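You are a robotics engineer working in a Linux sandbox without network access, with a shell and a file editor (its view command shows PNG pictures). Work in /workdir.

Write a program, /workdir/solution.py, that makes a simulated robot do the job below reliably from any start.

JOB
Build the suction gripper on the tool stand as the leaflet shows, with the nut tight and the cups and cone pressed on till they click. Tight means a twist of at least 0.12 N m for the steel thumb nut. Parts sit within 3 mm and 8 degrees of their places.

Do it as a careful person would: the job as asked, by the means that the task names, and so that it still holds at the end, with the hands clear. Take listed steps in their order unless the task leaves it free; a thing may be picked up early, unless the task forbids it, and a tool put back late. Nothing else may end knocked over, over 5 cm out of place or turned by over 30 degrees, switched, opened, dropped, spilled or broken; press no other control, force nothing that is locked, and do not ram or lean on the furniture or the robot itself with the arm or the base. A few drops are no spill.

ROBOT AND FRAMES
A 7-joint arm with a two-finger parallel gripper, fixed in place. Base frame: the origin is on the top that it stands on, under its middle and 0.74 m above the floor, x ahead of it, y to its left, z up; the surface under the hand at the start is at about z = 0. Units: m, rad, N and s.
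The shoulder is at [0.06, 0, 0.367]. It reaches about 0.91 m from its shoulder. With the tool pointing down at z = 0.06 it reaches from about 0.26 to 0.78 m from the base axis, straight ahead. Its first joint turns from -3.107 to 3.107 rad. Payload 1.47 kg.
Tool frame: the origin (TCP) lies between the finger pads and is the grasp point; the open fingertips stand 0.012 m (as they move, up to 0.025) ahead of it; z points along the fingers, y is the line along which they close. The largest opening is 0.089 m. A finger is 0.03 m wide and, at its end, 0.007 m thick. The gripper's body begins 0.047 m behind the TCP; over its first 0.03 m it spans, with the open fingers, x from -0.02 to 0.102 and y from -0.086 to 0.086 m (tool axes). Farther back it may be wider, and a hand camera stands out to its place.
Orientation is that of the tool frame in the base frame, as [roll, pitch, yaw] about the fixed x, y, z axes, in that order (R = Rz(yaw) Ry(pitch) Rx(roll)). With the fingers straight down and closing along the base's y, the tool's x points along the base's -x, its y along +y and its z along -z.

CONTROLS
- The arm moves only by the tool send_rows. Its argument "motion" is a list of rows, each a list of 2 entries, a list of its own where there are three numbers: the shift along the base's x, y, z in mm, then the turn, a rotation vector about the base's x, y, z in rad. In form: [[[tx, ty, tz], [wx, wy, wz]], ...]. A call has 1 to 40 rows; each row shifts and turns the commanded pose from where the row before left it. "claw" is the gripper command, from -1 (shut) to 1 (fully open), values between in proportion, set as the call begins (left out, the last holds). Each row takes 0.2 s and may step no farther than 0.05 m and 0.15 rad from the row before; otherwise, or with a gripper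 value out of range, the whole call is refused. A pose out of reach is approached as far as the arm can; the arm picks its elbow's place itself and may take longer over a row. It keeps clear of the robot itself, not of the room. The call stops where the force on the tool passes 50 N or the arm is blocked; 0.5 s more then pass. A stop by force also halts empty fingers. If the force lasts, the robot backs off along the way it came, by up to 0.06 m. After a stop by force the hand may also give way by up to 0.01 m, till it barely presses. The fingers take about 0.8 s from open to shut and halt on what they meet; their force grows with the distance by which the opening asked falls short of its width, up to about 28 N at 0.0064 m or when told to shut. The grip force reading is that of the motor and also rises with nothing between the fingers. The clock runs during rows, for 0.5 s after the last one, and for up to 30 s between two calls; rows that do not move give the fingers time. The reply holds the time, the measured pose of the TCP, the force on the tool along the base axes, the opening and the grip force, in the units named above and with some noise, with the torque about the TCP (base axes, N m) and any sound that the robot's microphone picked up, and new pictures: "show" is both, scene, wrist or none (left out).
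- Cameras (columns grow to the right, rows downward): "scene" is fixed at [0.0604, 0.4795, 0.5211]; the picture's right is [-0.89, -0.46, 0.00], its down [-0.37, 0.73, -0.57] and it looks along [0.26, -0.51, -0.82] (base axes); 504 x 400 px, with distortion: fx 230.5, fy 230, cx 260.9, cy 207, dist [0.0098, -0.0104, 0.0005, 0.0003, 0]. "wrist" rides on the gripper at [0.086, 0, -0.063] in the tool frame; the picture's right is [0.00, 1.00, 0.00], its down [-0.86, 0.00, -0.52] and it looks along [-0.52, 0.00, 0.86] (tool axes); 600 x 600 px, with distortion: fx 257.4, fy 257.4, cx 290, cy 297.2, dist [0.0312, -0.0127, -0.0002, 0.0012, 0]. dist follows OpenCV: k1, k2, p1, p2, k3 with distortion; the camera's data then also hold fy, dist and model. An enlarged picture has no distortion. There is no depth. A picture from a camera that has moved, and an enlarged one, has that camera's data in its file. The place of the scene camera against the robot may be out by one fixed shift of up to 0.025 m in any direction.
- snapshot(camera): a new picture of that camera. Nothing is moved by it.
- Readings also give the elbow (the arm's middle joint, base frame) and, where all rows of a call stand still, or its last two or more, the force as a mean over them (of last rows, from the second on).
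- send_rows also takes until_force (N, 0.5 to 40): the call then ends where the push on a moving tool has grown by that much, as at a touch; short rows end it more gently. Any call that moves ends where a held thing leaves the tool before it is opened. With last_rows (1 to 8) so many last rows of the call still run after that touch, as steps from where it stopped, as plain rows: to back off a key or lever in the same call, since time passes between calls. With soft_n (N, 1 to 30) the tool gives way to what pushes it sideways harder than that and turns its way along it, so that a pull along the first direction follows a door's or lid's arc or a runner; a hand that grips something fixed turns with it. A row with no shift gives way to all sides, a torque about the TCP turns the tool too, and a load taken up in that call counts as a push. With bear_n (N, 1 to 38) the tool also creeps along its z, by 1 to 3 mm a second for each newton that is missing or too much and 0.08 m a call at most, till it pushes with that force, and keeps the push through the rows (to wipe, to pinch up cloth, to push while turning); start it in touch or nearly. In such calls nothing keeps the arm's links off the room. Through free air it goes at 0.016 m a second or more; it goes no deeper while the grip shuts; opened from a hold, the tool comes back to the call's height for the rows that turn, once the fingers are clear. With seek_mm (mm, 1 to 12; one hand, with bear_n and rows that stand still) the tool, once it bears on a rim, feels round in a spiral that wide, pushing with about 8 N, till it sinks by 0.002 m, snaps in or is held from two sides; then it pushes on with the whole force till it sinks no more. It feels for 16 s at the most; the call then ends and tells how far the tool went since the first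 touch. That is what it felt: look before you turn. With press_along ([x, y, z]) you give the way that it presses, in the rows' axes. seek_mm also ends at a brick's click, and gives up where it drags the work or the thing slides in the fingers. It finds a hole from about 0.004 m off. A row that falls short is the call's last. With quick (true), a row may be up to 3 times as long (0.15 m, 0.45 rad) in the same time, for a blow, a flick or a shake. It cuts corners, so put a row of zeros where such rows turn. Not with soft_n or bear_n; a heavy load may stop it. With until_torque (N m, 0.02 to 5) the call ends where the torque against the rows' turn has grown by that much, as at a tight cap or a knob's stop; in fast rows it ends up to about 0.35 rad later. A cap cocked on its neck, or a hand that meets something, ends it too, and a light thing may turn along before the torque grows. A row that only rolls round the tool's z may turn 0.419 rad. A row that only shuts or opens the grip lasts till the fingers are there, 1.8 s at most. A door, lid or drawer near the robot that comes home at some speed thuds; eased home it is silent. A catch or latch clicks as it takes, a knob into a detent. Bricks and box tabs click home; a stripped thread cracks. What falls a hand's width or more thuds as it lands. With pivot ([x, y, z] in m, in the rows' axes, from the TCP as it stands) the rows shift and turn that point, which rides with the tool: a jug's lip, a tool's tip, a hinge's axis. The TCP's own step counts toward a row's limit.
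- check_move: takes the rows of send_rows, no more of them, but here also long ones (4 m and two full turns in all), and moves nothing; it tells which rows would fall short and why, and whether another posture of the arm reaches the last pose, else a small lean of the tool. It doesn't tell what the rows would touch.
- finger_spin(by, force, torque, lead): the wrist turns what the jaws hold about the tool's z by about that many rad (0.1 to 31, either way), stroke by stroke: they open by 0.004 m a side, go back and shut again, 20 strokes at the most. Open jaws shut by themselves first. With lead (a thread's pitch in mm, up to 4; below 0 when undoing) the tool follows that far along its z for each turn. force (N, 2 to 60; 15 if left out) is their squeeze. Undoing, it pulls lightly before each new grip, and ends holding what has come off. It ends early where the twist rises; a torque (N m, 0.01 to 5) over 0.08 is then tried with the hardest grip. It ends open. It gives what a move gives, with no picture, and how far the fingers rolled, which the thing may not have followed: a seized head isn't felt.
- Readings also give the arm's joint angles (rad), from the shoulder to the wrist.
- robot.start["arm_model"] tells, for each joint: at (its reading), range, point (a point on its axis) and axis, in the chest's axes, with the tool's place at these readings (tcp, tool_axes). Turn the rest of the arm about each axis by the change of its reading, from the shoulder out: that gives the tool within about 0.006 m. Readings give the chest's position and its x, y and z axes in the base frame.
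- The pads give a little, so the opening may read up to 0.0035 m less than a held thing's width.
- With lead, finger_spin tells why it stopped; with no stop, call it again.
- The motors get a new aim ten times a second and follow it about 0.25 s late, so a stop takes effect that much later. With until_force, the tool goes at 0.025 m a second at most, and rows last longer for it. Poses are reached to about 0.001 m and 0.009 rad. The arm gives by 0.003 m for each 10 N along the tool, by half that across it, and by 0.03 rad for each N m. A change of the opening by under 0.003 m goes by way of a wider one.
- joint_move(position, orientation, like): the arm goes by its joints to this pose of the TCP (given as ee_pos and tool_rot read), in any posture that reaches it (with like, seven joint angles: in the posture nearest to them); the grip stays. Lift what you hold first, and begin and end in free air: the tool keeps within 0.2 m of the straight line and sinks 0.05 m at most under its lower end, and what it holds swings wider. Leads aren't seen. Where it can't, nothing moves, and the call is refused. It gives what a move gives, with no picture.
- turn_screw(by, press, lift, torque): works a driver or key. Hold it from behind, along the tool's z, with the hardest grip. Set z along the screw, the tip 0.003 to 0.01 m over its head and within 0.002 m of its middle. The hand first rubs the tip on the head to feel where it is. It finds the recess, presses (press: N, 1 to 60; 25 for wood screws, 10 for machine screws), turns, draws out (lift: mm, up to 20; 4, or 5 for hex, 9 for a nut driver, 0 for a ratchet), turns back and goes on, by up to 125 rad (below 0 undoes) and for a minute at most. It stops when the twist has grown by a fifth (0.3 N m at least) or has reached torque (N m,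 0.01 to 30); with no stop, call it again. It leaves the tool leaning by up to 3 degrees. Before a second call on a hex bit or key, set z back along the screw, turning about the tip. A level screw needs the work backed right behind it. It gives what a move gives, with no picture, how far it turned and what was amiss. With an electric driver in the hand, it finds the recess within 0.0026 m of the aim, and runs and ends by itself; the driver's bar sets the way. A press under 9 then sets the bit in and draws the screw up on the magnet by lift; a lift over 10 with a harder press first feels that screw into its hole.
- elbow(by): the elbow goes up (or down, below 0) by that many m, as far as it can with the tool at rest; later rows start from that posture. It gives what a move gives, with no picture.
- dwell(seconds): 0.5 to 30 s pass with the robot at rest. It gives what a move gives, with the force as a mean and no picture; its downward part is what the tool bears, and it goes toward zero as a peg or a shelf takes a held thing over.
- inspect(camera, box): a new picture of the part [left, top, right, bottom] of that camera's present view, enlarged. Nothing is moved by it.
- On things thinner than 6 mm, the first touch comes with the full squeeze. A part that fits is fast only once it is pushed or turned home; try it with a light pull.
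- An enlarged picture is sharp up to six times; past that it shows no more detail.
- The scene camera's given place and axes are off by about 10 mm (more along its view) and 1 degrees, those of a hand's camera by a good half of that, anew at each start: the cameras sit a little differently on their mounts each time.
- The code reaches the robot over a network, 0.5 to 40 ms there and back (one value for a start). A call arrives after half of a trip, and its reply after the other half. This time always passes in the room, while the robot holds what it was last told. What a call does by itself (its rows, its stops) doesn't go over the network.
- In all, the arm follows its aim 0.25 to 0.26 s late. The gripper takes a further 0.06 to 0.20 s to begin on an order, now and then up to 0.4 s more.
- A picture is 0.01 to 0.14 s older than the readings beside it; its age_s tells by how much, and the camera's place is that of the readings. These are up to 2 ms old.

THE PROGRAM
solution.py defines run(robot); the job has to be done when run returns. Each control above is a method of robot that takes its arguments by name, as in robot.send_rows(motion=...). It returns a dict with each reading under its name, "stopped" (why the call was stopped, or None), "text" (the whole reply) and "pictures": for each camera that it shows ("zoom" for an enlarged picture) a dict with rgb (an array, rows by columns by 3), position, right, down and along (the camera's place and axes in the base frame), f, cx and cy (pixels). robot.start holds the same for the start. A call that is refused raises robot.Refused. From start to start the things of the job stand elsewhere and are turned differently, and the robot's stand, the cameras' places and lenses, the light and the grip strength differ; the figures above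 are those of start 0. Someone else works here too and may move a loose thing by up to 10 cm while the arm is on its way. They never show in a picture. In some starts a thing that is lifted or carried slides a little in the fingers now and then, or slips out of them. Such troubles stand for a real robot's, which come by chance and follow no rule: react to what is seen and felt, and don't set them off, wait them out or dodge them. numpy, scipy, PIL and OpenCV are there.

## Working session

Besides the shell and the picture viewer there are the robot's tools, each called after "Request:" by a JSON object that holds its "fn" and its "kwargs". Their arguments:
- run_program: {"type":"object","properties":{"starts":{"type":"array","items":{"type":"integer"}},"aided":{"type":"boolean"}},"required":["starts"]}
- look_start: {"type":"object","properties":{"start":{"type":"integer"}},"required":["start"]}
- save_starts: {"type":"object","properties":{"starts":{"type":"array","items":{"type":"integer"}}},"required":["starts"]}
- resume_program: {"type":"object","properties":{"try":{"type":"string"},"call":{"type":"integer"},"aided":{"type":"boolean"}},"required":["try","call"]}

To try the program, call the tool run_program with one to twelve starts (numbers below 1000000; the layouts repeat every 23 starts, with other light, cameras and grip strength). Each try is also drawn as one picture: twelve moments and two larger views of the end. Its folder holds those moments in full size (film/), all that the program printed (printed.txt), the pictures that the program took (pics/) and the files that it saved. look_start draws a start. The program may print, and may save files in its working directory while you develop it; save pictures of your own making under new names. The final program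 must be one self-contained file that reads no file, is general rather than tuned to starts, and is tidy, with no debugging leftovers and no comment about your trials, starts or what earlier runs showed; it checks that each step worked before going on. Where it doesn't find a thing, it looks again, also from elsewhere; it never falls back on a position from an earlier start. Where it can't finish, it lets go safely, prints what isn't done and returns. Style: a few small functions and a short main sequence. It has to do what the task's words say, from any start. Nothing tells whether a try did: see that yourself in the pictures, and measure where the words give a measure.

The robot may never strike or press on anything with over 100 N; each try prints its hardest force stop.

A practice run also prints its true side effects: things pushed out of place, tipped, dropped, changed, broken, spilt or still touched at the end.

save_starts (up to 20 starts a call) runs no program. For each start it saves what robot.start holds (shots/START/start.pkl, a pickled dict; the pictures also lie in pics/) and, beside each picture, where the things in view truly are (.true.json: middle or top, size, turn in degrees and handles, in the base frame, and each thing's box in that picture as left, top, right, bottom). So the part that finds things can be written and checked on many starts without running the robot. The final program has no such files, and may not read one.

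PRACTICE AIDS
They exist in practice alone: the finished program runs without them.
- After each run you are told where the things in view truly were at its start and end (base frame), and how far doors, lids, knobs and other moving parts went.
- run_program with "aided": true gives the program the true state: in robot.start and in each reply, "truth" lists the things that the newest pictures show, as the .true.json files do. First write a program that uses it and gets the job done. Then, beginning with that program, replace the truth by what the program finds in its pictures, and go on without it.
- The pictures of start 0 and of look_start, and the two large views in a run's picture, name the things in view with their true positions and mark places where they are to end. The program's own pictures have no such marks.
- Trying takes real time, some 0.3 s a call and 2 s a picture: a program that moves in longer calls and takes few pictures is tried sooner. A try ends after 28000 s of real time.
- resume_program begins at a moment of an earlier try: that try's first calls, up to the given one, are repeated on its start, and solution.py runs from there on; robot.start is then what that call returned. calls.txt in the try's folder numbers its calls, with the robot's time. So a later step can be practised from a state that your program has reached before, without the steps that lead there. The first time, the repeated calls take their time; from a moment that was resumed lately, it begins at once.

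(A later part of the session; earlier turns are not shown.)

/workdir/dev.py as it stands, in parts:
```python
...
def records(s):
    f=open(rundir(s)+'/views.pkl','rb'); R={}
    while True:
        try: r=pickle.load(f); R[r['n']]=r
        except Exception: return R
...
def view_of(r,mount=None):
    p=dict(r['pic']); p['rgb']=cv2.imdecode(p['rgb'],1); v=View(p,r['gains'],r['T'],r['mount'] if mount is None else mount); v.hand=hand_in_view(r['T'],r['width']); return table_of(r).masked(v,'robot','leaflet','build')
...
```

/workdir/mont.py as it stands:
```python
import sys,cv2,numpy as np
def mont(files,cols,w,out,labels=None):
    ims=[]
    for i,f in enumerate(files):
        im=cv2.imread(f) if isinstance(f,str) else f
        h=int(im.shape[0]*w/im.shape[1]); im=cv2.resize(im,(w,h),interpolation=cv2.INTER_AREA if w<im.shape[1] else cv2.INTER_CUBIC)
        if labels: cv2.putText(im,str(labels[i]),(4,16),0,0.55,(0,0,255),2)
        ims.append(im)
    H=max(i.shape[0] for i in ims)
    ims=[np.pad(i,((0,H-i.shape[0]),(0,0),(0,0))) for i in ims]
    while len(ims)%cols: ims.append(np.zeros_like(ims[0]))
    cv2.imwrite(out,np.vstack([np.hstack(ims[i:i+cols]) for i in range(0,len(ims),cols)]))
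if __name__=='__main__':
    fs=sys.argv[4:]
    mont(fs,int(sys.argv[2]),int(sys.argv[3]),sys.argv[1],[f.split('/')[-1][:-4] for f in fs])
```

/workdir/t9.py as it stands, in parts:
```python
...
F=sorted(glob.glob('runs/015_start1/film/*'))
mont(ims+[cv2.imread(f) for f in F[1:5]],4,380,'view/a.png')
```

View /workdir/runs/019_start10/film.png

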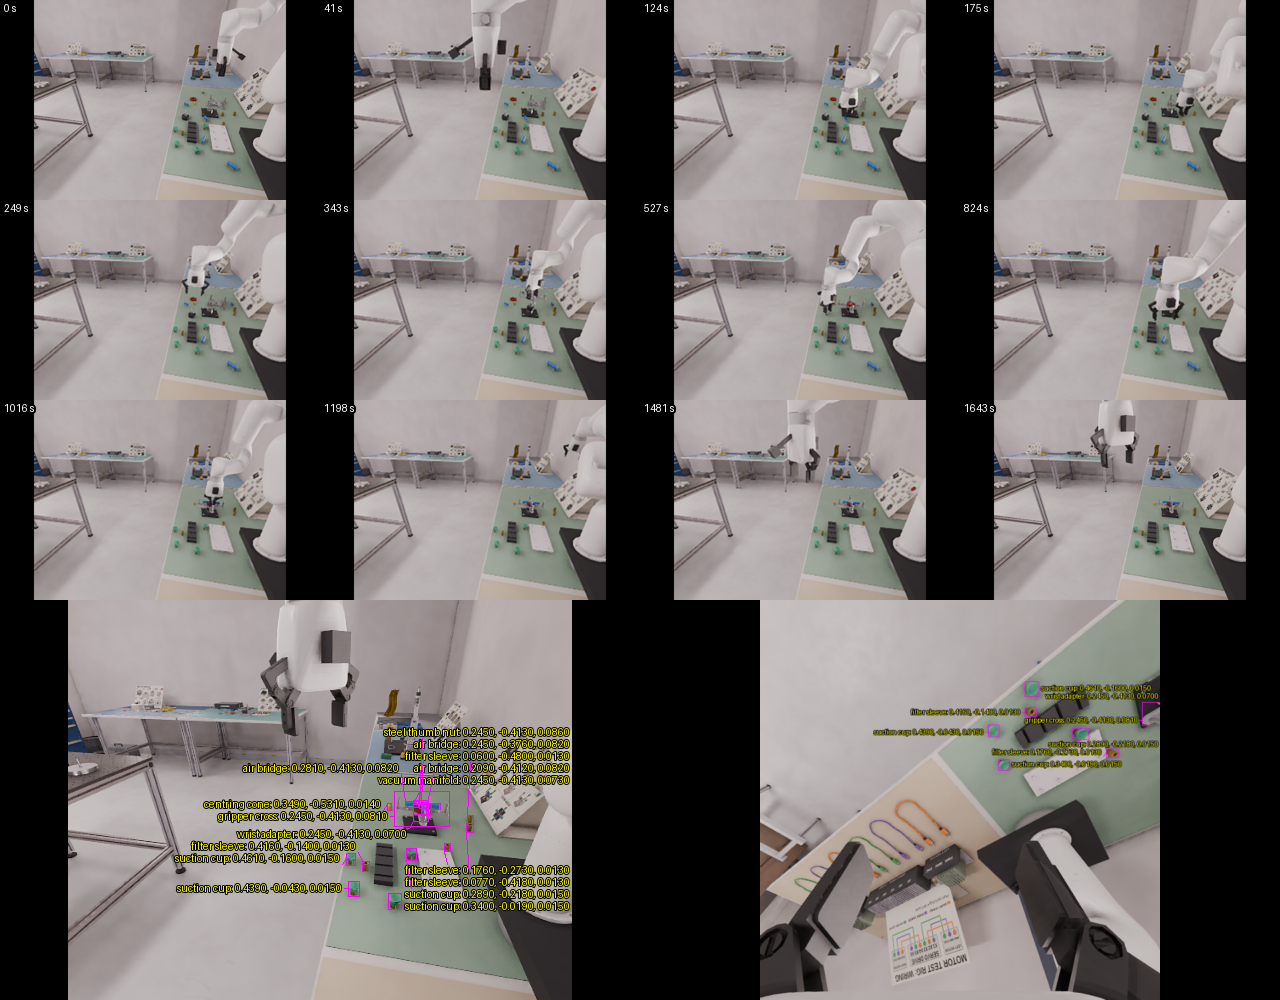

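```bash
cd /workdir && grep -n -B14 -A4 "arm was blocked" runs/019_start5/log.txt | cut -c1-250 | head -40; echo; awk '/STEP.*nut/{p=1} p' runs/019_start5/log.txt | grep -v "^  study" | cut -c1-250 | sed -n 12,75p
```

```text
49-   ! send_rows 219.7 [0.5205, 0.0604, 0.0371] [-0.5 -0.5  0.1]  stopped in row 6: the force on the tool changed by as much as was asked; the commanded pose now lies on the row's line, as far along as the tool got
50-CLEAR [cup(270.4 -80.0 14.6 y0.8 l180.0 s0.70), cup(406.8 -84.6 14.5 y1.3 l0.0 s0.65)]
51-   [pic 28 t=232 real=423 q=[0.4, -0.1, -0.7, 2.7, -0.1, 0.7, -0.8]]
52-   [pic 29 t=236 real=426 q=[0.2, -0.1, -0.6, 2.7, -0.1, 0.7, 0.9]]
53-  study [ 0.2704 -0.08    0.0146] [cup(270.7 -80.2 14.6 y0.7 l179.9 s0.74), sleeve(270.1 -80.5 15.8 y-1.5 l3.3 s0.45), cone(266.8 -81.3 14.8 y2.5 l1.4 s0.25), cone(265.3 -75.9 8.4 y14.6 l88.4 s0.20), cone(264.2 -82.9 11.7 y-47.6 l115.3 s0.19)]
54-     -> [cup(270.7 -80.2 14.6 y1.0 l180.0 s0.74)]
55-   [pic 30 t=248 real=446 q=[0.4, 0.0, -0.7, 2.9, -0.0, 0.5, -0.0]]
56-  grip cup(270.7 -80.2 14.6 y1.0 l180.0 s0.74) cup(270.6 -80.0 14.6 y1.0 l180.0 s0.00) [-0.3631  0.2309  0.0325 -0.0081 -0.2617  0.0309] [0. 0. 1.] [-0.0006  0.      0.0187] ([0.227, -0.087, 0.015], -143.0, 180)
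57-SETBACK the cup is no longer where it was
58-CLEAR [cup(270.7 -80.2 14.6 y1.0 l180.0 s0.74), cup(406.8 -84.6 14.5 y1.3 l0.0 s0.65)]
59-   [pic 31 t=260 real=463 q=[0.5, -0.1, -0.8, 2.7, -0.1, 0.7, -0.8]]
60-   [pic 32 t=264 real=465 q=[0.2, -0.1, -0.7, 2.7, -0.1, 0.7, 0.9]]
61-  study [ 0.2707 -0.0802  0.0146] []
62-     -> []
63:   ! send_rows 269.6 [0.2973, -0.0859, 0.4194] [-1.1 -1.7  0.1]  stopped in row 16: the arm was blocked (forearm on something outside); the commanded pose is now the measured one
64:SETBACK the arm was stopped: stopped in row 16: the arm was blocked (forearm on something outside); the commanded pose is now the measured one
65-CLEAR [cup(406.8 -84.6 14.5 y1.3 l0.0 s0.65)]
66-   [pic 33 t=281 real=489 q=[0.4, 0.1, -0.7, 2.6, 0.1, 0.5, 0.8]]
67-   [pic 34 t=285 real=491 q=[0.4, 0.0, -0.5, 2.6, 0.0, 0.5, -0.9]]
68-  study [ 0.4068 -0.0846  0.0145] [cup(408.5 -84.5 14.7 y1.7 l0.4 s0.77), nut(463.8 -94.3 12.1 y73.2 l90.2 s0.19)]

   [pic 72 t=618 real=778 q=[-0.5, 0.6, -0.1, 2.0, 0.1, 0.6, -0.1]]
  grip nut(500.5 -299.3 7.0 y5.0 l0.0 s0.68) nut(500.5 -299.2 7.0 y5.0 l0.0 s0.70) [-0.5968  0.5326  0.0301  0.      0.     -0.0134] [0. 0. 1.] [-0.      0.      0.0231] ([0.501, -0.299, 0.007], -90.0, 0)
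DROP nut [ 0.4685 -0.1591  0.1513]
SETBACK the part slipped out of the fingers
   [pic 73 t=638 real=791 q=[-0.3, -0.0, -0.1, 2.0, -0.0, 1.1, 0.0]]
  turned up nut(496.4 -172.8 6.9 y-1.1 l0.0 s0.68)
STEP Step(kind='nut', entry=105, release=87, height=79, push=4, radius=0, side=0)
   [pic 74 t=642 real=795 q=[-0.2, -0.3, 0.1, 2.6, 0.0, 0.9, 0.8]]
   [pic 75 t=646 real=798 q=[0.2, -0.4, -0.1, 2.7, -0.0, 0.9, -0.8]]
  build build(359.5 -12.5 70.0 y44.8 l0.0 s0.00) [-0.0 -0.2 0.0 | 0.0 0.0 -0.0] 0.76
  sight nut ['[1.8 0.4 2.0 | 0.6 -2.7 -0.1] 0.14', '[1.8 0.4 2.0 | 0.6 -2.7 -0.1] 0.14'] False
   [pic 76 t=649 real=802 q=[-0.1, 0.4, -0.2, 2.2, 0.2, 0.6, -1.0]]
   [pic 77 t=653 real=806 q=[0.1, 0.4, -0.6, 2.2, 0.4, 0.6, 0.6]]
     -> [nut(495.7 -172.9 3.4 y-3.9 l0.3 s0.65)]
   [pic 78 t=657 real=809 q=[-0.0, 0.5, -0.3, 2.2, 0.3, 0.5, -0.2]]
  grip nut(495.7 -172.9 3.4 y-3.9 l0.3 s0.65) nut(495.5 -172.7 3.4 y-4.0 l0.3 s0.64) [-0.378   0.4687  0.029   0.0053  0.0002 -0.0396] [0. 0. 1.] [-0.      0.      0.0256] ([0.496, -0.173, 0.007], 142.0, 180)
   [pic 79 t=671 real=820 q=[0.2, -0.2, -0.3, 2.8, -0.1, 0.5, 0.1]]
    held nut(358.3 -9.7 127.5 y17.2 l0.2 s0.00) firm [0.1 0.1 0.0 | -0.0 -0.0 0.0] 0.64 slid [-0.2 0.1 0.3 | -0.0 -0.4 0.0] 0.65  true [0.7 0.3 -3.5] tilt 180
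    base build(359.5 -12.7 70.0 y44.8 l0.0 s0.00) [0.2 -0.5 -0.1 | -0.0 0.0 -0.0] 0.79
   [pic 80 t=673 real=822 q=[0.2, -0.2, -0.3, 2.9, -0.1, 0.5, 0.1]]
    held nut(358.7 -10.7 118.8 y17.1 l0.2 s0.00) firm [-0.0 0.0 0.0 | -0.0 0.0 0.0] 0.63 slid [-0.5 -0.0 0.5 | -0.0 -0.6 0.0] 0.63  true [0.3 0.3 -3.2] tilt 180
    base build(359.5 -12.7 70.0 y44.8 l0.0 s0.00) [0.3 -0.1 -0.1 | 0.0 -0.0 0.0] 0.79
    tare [ 0.02  0.1  -0.12]
      106.8 [-0.  -0.2] [0. 0. 0.]
      105.7 [ 0.1 -0.3] [-0.1  0.  -0.1]
      104.5 [-0.1 -0.2] [ 0.4 -0.1  0.1]
      103.9 [ 1.  -0.3] [ 0.1 -0.  -0.1]
      102.9 [0.6 0.7] [ 0.  -0.4 -0.1]
      100.9 [ 0.8 -0.3] [-0.3  0.1  0.1]
      100.6 [ 0.7 -0.2] [-1.8  0.   5.5]
      100.4 [ 0.5 -0.1] [-2.6  0.1  5.9]
      98.9 [-0.4 -0. ] [-0.5  0.1  0.1]
      96.2 [-0.3 -0. ] [-0.2 -0.1 -0.3]
      92.4 [-0.3 -0. ] [-0.4  0.2 -0.3]
      89.8 [-0.8 -0.8] [-0.6  1.6  0.6]
      86.4 [-0.9 -0.7] [-0.3  1.  -0.6]
      85.5 [-0.8 -0.6] [-0.3  0.3 -0.1]
   ! finger_spin 753.1 [0.3595, -0.0128, 0.1188] [-0.26  0.01  0.08]  it turns too hard, or the strokes slip, at about 0.11 N m
    spin [ 0.3595 -0.0128  0.1188] it turns too hard, or the strokes slip, at about 0.11 N m
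SETBACK the nut did not get tight
STEP Step(kind='nut', entry=105, release=87, height=79, push=4, radius=0, side=0)
   [pic 81 t=757 real=896 q=[-0.1, -0.4, -0.1, 2.6, -0.0, 0.9, 0.8]]
   [pic 82 t=761 real=899 q=[0.3, -0.4, -0.2, 2.7, -0.1, 0.9, -0.7]]
  build build(359.5 -12.7 70.0 y44.8 l0.0 s0.00) [-0.4 0.1 0.3 | 0.0 0.0 -0.8] 0.70
  sight nut ['[-0.1 0.3 -2.5 | 0.2 1.9 0.7] 0.59', '[-0.1 0.3 -2.5 | 0.2 1.9 0.7] 0.59'] [-0.1 0.6 -0.0] tilt 180
    spin [ 0.3595 -0.0131  0.1058] None
    spin [ 0.3587 -0.0132  0.1056] None
    spin [ 0.3579 -0.0129  0.1057] None
    spin [ 0.3584 -0.0124  0.1067] None
    spin [ 0.3577 -0.0133  0.1086] None
    spin [ 0.3583 -0.0124  0.1113] None
SETBACK the nut did not get tight
STEP Step(kind='nut', entry=105, release=87, height=79, push=4, radius=0, side=0)
   [pic 83 t=1180 real=1238 q=[0.1, -0.4, -0.2, 2.6, -0.1, 0.9, 0.9]]
   [pic 84 t=1184 real=1240 q=[0.5, -0.4, -0.4, 2.7, -0.2, 0.9, -0.6]]
  build build(359.1 -12.6 70.0 y44.0 l0.0 s0.00) [-0.3 0.1 -0.2 | 0.0 0.0 -0.6] 0.72
  sight nut ['[-0.5 -0.1 -3.3 | -0.4 2.8 1.3] 0.61', '[-0.5 -0.1 -3.3 | -0.4 2.8 1.3] 0.61'] [-0.8 -0.5 -0.0] tilt 180
    spin [ 0.3589 -0.0128  0.1044] None
    spin [ 0.3597 -0.0125  0.1043] None
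    spin [ 0.3583 -0.0131  0.1051] None
    spin [ 0.3591 -0.0124  0.1056] None
    spin [ 0.3597 -0.013   0.1056] None
    spin [ 0.3596 -0.0128  0.1054] None
SETBACK the nut did not get tight
```

```bash
cd /workdir && awk '/DROP manifold/{p=1} p' runs/019_start6/log.txt | cut -c1-250 | head -22; echo; awk '/DROP nut/{p=1} p' runs/019_start17/log.txt | cut -c1-330 | head -22; echo;  awk '/STEP.*bridge/{p=1} p' runs/019_start11/log.txt | cut -c1-330 | head -22
```

```text
DROP manifold [ 0.2379 -0.5083  0.1607]
   ! send_rows 454.8 [0.238, -0.5083, 0.1606] [ 0.17 -0.04  2.33] heard: thud None
SETBACK the part slipped out of the fingers
   [pic 55 t=461 real=599 q=[-1.6, 0.3, 0.4, 1.6, -0.1, 1.2, 0.1]]
  turned up manifold(238.9 -509.9 6.2 y25.1 l0.0 s0.83)
STEP Step(kind='manifold', entry=78, release=66, height=66, push=6, radius=0, side=0)
   [pic 56 t=466 real=606 q=[-1.6, 0.1, 0.5, 2.2, -0.1, 0.8, -0.8]]
   [pic 57 t=470 real=608 q=[-1.6, 0.1, 0.2, 2.2, -0.0, 0.8, 0.9]]
  build build(194.7 -412.4 70.0 y0.2 l0.0 s0.00) [-0.5 -0.5 0.3 | 0.0 0.0 0.1] 0.76
  sight manifold ['[0.2 0.2 -0.1 | -0.8 -0.6 1.3] 0.00', '[0.2 0.2 -0.1 | -0.8 -0.6 1.3] 0.00'] False
   [pic 58 t=473 real=611 q=[-1.5, 0.6, 0.2, 1.9, -0.2, 0.7, 1.0]]
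   elbow 0.057129471824667065 [-1.593, 0.604, 0.421, 1.874, -0.354, 0.735, -0.641]
   [pic 59 t=478 real=614 q=[-1.6, 0.6, 0.4, 1.9, -0.4, 0.7, -0.6]]
  study [ 0.2389 -0.5099  0.0062] [manifold(239.6 -509.9 6.8 y25.1 l0.1 s0.93), manifold(239.6 -509.9 6.9 y25.0 l179.4 s0.90)]
     -> [manifold(239.6 -509.8 6.5 y25.1 l0.0 s0.91)]
   [pic 60 t=488 real=623 q=[-1.0, 0.6, -0.2, 1.9, 0.3, 0.6, 2.3]]
  grip manifold(239.6 -509.8 6.5 y25.1 l0.0 s0.91) manifold(239.8 -510.3 6.5 y25.0 l0.0 s0.43) [-1.2278  0.5438  0.0283  0.     -0.     -2.5236] [0. 0. 1.] [ 0.004  -0.      0.0218] ([0.24, -0.51, 0.007], -155.0, 0)
SETBACK the manifold is no longer where it was
STEP Step(kind='manifold', entry=78, release=66, height=66, push=6, radius=0, side=0)
   [pic 61 t=494 real=627 q=[-1.1, 0.1, -0.2, 2.2, 0.0, 0.8, 0.8]]
   [pic 62 t=498 real=629 q=[-1.1, 0.1, -0.1, 2.2, 0.0, 0.8, -0.9]]
  build build(194.2 -412.9 70.0 y0.4 l0.0 s0.00) [0.1 -0.1 0.0 | 0.0 0.0 0.1] 0.76

DROP nut [ 0.3066 -0.3409  0.1642]
   ! send_rows 543.3 [0.3069, -0.3412, 0.1643] [ 0.21 -0.02  0.46] heard: thud, thud, thud None
SETBACK the part slipped out of the fingers
   [pic 63 t=549 real=643 q=[-0.9, -0.1, -0.1, 2.1, -0.0, 1.1, -0.0]]
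STEP Step(kind='nut', entry=105, release=87, height=79, push=4, radius=0, side=0)
   [pic 64 t=554 real=649 q=[-0.8, -0.1, -0.2, 2.4, -0.0, 0.8, -0.8]]
   [pic 65 t=558 real=652 q=[-1.1, -0.2, -0.1, 2.5, -0.0, 0.8, 0.8]]
  build build(244.3 -313.3 70.0 y0.3 l0.0 s0.00) [0.0 0.3 -0.0 | 0.0 0.0 0.1] 0.76
  sight nut ['[0.5 1.2 -1.1 | -0.5 -2.7 0.3] 0.15', '[0.5 1.2 -1.1 | -0.5 -2.7 0.3] 0.15'] False
   [pic 66 t=563 real=656 q=[-1.2, -0.4, -0.6, 2.2, -0.2, 1.5, -0.6]]
   elbow 0.06880796939298806 [-1.972, -0.805, -0.262, 2.611, -0.262, 1.082, -0.522]
   [pic 67 t=567 real=659 q=[-2.0, -0.8, -0.3, 2.6, -0.3, 1.1, -0.5]]
   [pic 68 t=572 real=662 q=[-1.3, 0.6, 0.0, 1.1, -0.0, 1.2, -0.8]]
   [pic 69 t=575 real=665 q=[-1.2, 0.2, 0.1, 1.6, -0.0, 1.3, -0.8]]
   [pic 70 t=577 real=667 q=[-1.1, -0.2, 0.3, 2.1, 0.0, 1.4, -0.8]]
   [pic 71 t=580 real=669 q=[-1.2, 0.3, 0.2, 1.8, -0.1, 0.6, -0.7]]
   [pic 72 t=583 real=671 q=[-1.0, 0.2, 0.3, 1.6, -0.1, 1.3, -0.7]]
   [pic 73 t=585 real=673 q=[-1.1, 0.2, 0.2, 1.7, -0.1, 1.0, -0.7]]
   [pic 74 t=589 real=676 q=[-0.6, 0.0, 0.5, 1.9, -0.0, 1.4, -0.8]]
   [pic 75 t=592 real=679 q=[-0.2, -0.2, 0.8, 2.1, 0.1, 1.4, -0.9]]
   elbow 0.055344808880561196 [0.309, 0.279, 0.986, 1.808, 0.031, 1.548, -1.058]
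   [pic 76 t=600 real=683 q=[1.0, 0.8, 1.1, 1.6, -0.1, 1.7, -1.2]]

STEP Step(kind='bridge', entry=79, release=68, height=68, push=4, radius=36, side=0)
   [pic 76 t=822 real=998 q=[0.6, 0.1, 0.4, 2.7, -0.0, 0.9, -0.4]]
   [pic 77 t=826 real=1000 q=[0.5, -0.3, 0.5, 3.0, 0.2, 0.7, 0.7]]
  study [0.1471 0.1315 0.0132] [bridge(146.1 130.3 13.7 y63.0 l0.3 s0.70), bridge(138.7 110.4 13.5 y63.5 l176.7 s0.27)]
     -> [bridge(145.9 130.1 13.3 y62.8 l0.0 s0.69)]
SETBACK the bridge cannot be reached
STEP Step(kind='bridge', entry=79, release=68, height=68, push=4, radius=36, side=0)
   [pic 78 t=831 real=1006 q=[0.5, -0.3, 0.5, 3.0, 0.2, 0.7, 0.7]]
   [pic 79 t=835 real=1009 q=[0.6, 0.1, 0.4, 2.7, -0.0, 0.9, -0.4]]
  study [0.1459 0.1301 0.0133] []
     -> []
   [pic 80 t=838 real=1011 q=[0.6, -0.6, 0.3, 2.5, 0.2, 1.4, -0.2]]
  turned up bridge(145.3 130.1 13.3 y63.2 l0.0 s0.89)
   [pic 81 t=841 real=1015 q=[0.4, -0.4, 0.7, 3.0, 0.3, 0.8, 0.6]]
   [pic 82 t=845 real=1017 q=[0.5, 0.1, 0.5, 2.7, -0.0, 0.9, -0.3]]
  study [0.1453 0.1301 0.0133] []
     -> []
   elbow 0.06820483776015593 [0.546, -0.586, 0.375, 2.508, 0.171, 1.443, -0.201]
   [pic 83 t=849 real=1020 q=[0.5, -0.6, 0.4, 2.5, 0.2, 1.4, -0.2]]
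  turned up bridge(145.8 130.4 13.2 y63.0 l0.0 s0.89)
   [pic 84 t=852 real=1023 q=[0.6, 0.1, 0.4, 2.7, -0.0, 0.9, -0.4]]
   [pic 85 t=856 real=1026 q=[0.5, -0.3, 0.6, 3.0, 0.3, 0.7, 0.7]]
```

```bash
cd /workdir && cat > show.py <<'E'
from dev import *
ims=[]
for a in sys.argv[1:]:
    s,ks=a.split(':'); R=records(int(s) if s.isdigit() else s)
    for k in ks.split(','):
        r=R[int(k)]; v=view_of(r); im=np.uint8((np.float32(v.rgb)*(.7+.3*v.clear[...,None]))[::-1,::-1,::-1]).copy(); cv2.putText(im,s+':'+k,(5,20),0,.6,(0,0,255),2); ims.append(im)
mont(ims,min(3,len(ims)),500,'view/a.png')
E
python3 show.py 6:60 5:76,77,78 11:76,80,79 21:$(awk '/DROP manifold/{p=1} p' runs/019_start21/log.txt | grep -o -m1 'pic [0-9]*' | cut -c5-) 5:72; awk '/DROP nut/{p=1} p' runs/019_start17/log.txt | cut -c1-330 | sed -n 23,34p; grep overview runs/019_start17/log.txt runs/019_start5/log.txt | cut -c1-300
```

```text
survey 11 [wall(-250.0 0.0 500.0 y180.0 l0.0 s0.00), stand(244.9 -312.8 22.5 y0.4 l0.0 s0.00), build(244.3 -313.0 70.0 y0.4 l0.0 s0.00), board(213.8 -58.8 7.5 y90.1 l0.0 s0.73), rest(338.6 -76.1 8.1 y96.6 l0.0 s0.83)] 
    {'cross': '', 'adapter': '', 'manifold': '', 'bridge': '0.93 0.91 0.82 0.77/180 0.59/90', 'cup': '0.94 0.74 0.72 0.70', 'sleeve': '0.92 0.92 0.91 0.91', 'cone': '0.92', 'nut': '0.56/90 0.56/90 0.55/90 0.55/90 0.55/90 0.49/90 0.48/90 0.48/90 0.48/90 0.47/90 0.47/90 0.45/90 0.44/90 0.42/90'}
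   elbow 0.042176235507935346 [0.328, 0.318, 0.6, 1.948, 0.12, 1.309, -1.312]
   [pic 77 t=632 real=719 q=[-0.5, 0.0, -0.3, 2.6, 0.0, 0.5, -0.9]]
   [pic 78 t=637 real=722 q=[-0.5, 0.0, -0.4, 2.7, 0.0, 0.5, 0.8]]
  study [ 0.2924 -0.2661  0.0219] [nut(285.3 -265.2 22.1 y-0.6 l90.3 s0.24)]
     -> []
   [pic 79 t=639 real=724 q=[-0.4, -0.1, -0.2, 2.8, -0.1, 0.5, 0.9]]
   [pic 80 t=644 real=728 q=[-0.2, -0.1, -0.3, 2.7, -0.0, 0.5, -0.8]]
  study [ 0.3343 -0.1601  0.0219] [sleeve(351.5 -210.6 13.2 y3.9 l0.2 s0.90), cone(351.2 -211.1 14.2 y3.8 l2.5 s0.71), cone(349.1 -213.4 10.3 y-41.1 l115.7 s0.41), nut(357.6 -150.6 18.5 y-173.1 l92.6 s0.34), nut(337.6 -153.1 22.7 y4.6 l89.6 s0.33), cone(348.9 -213.8 11.6 y-38.6 l89.9 s0.31), nut(329.4 -157.6 16.3 y-1.6 l179.4 s0
     -> [sleeve(351.5 -210.6 13.2 y4.9 l0.0 s0.90)]
   [pic 81 t=647 real=731 q=[-0.4, 0.2, -0.5, 2.4, 0.2, 0.5, -1.0]]
runs/019_start17/log.txt:overview [-0.23 -0.84  0.47 -0.84  0.47  0.15 -0.23  0.15] [leaflet(-48.4 -585.9 134.2 y-179.9 l0.0 s0.72), leaflet(-47.3 -661.0 157.5 y-179.9 l0.0 s0.61), leaflet(398.6 -435.7 139.8 y-179.5 l0.0 s0.34)]
runs/019_start17/log.txt:overview [-0.23 -0.84  0.47 -0.84  0.47  0.19 -0.23  0.19] [leaflet(-48.0 -586.6 132.2 y-180.0 l0.0 s0.71), leaflet(-170.6 -441.7 133.4 y-0.7 l0.0 s0.45), leaflet(393.1 -109.5 144.2 y-179.8 l0.0 s0.33)]
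runs/019_start5/log.txt:overview [-0.33  0.03  0.4  -0.7   0.9  -0.21  0.16  0.52] [leaflet(280.2 -360.3 135.6 y-131.1 l0.0 s0.84), leaflet(527.6 -507.6 135.0 y135.4 l0.0 s0.40), leaflet(305.7 -545.5 131.6 y12.9 l0.0 s0.25)]
runs/019_start5/log.txt:overview [-0.34  0.03  0.41 -0.72  0.9  -0.22  0.15  0.53] [leaflet(280.9 -361.9 134.7 y-131.1 l0.0 s0.75), leaflet(138.1 -305.2 141.4 y53.5 l0.0 s0.25), leaflet(346.5 -499.1 141.5 y37.6 l0.0 s0.21)]
```

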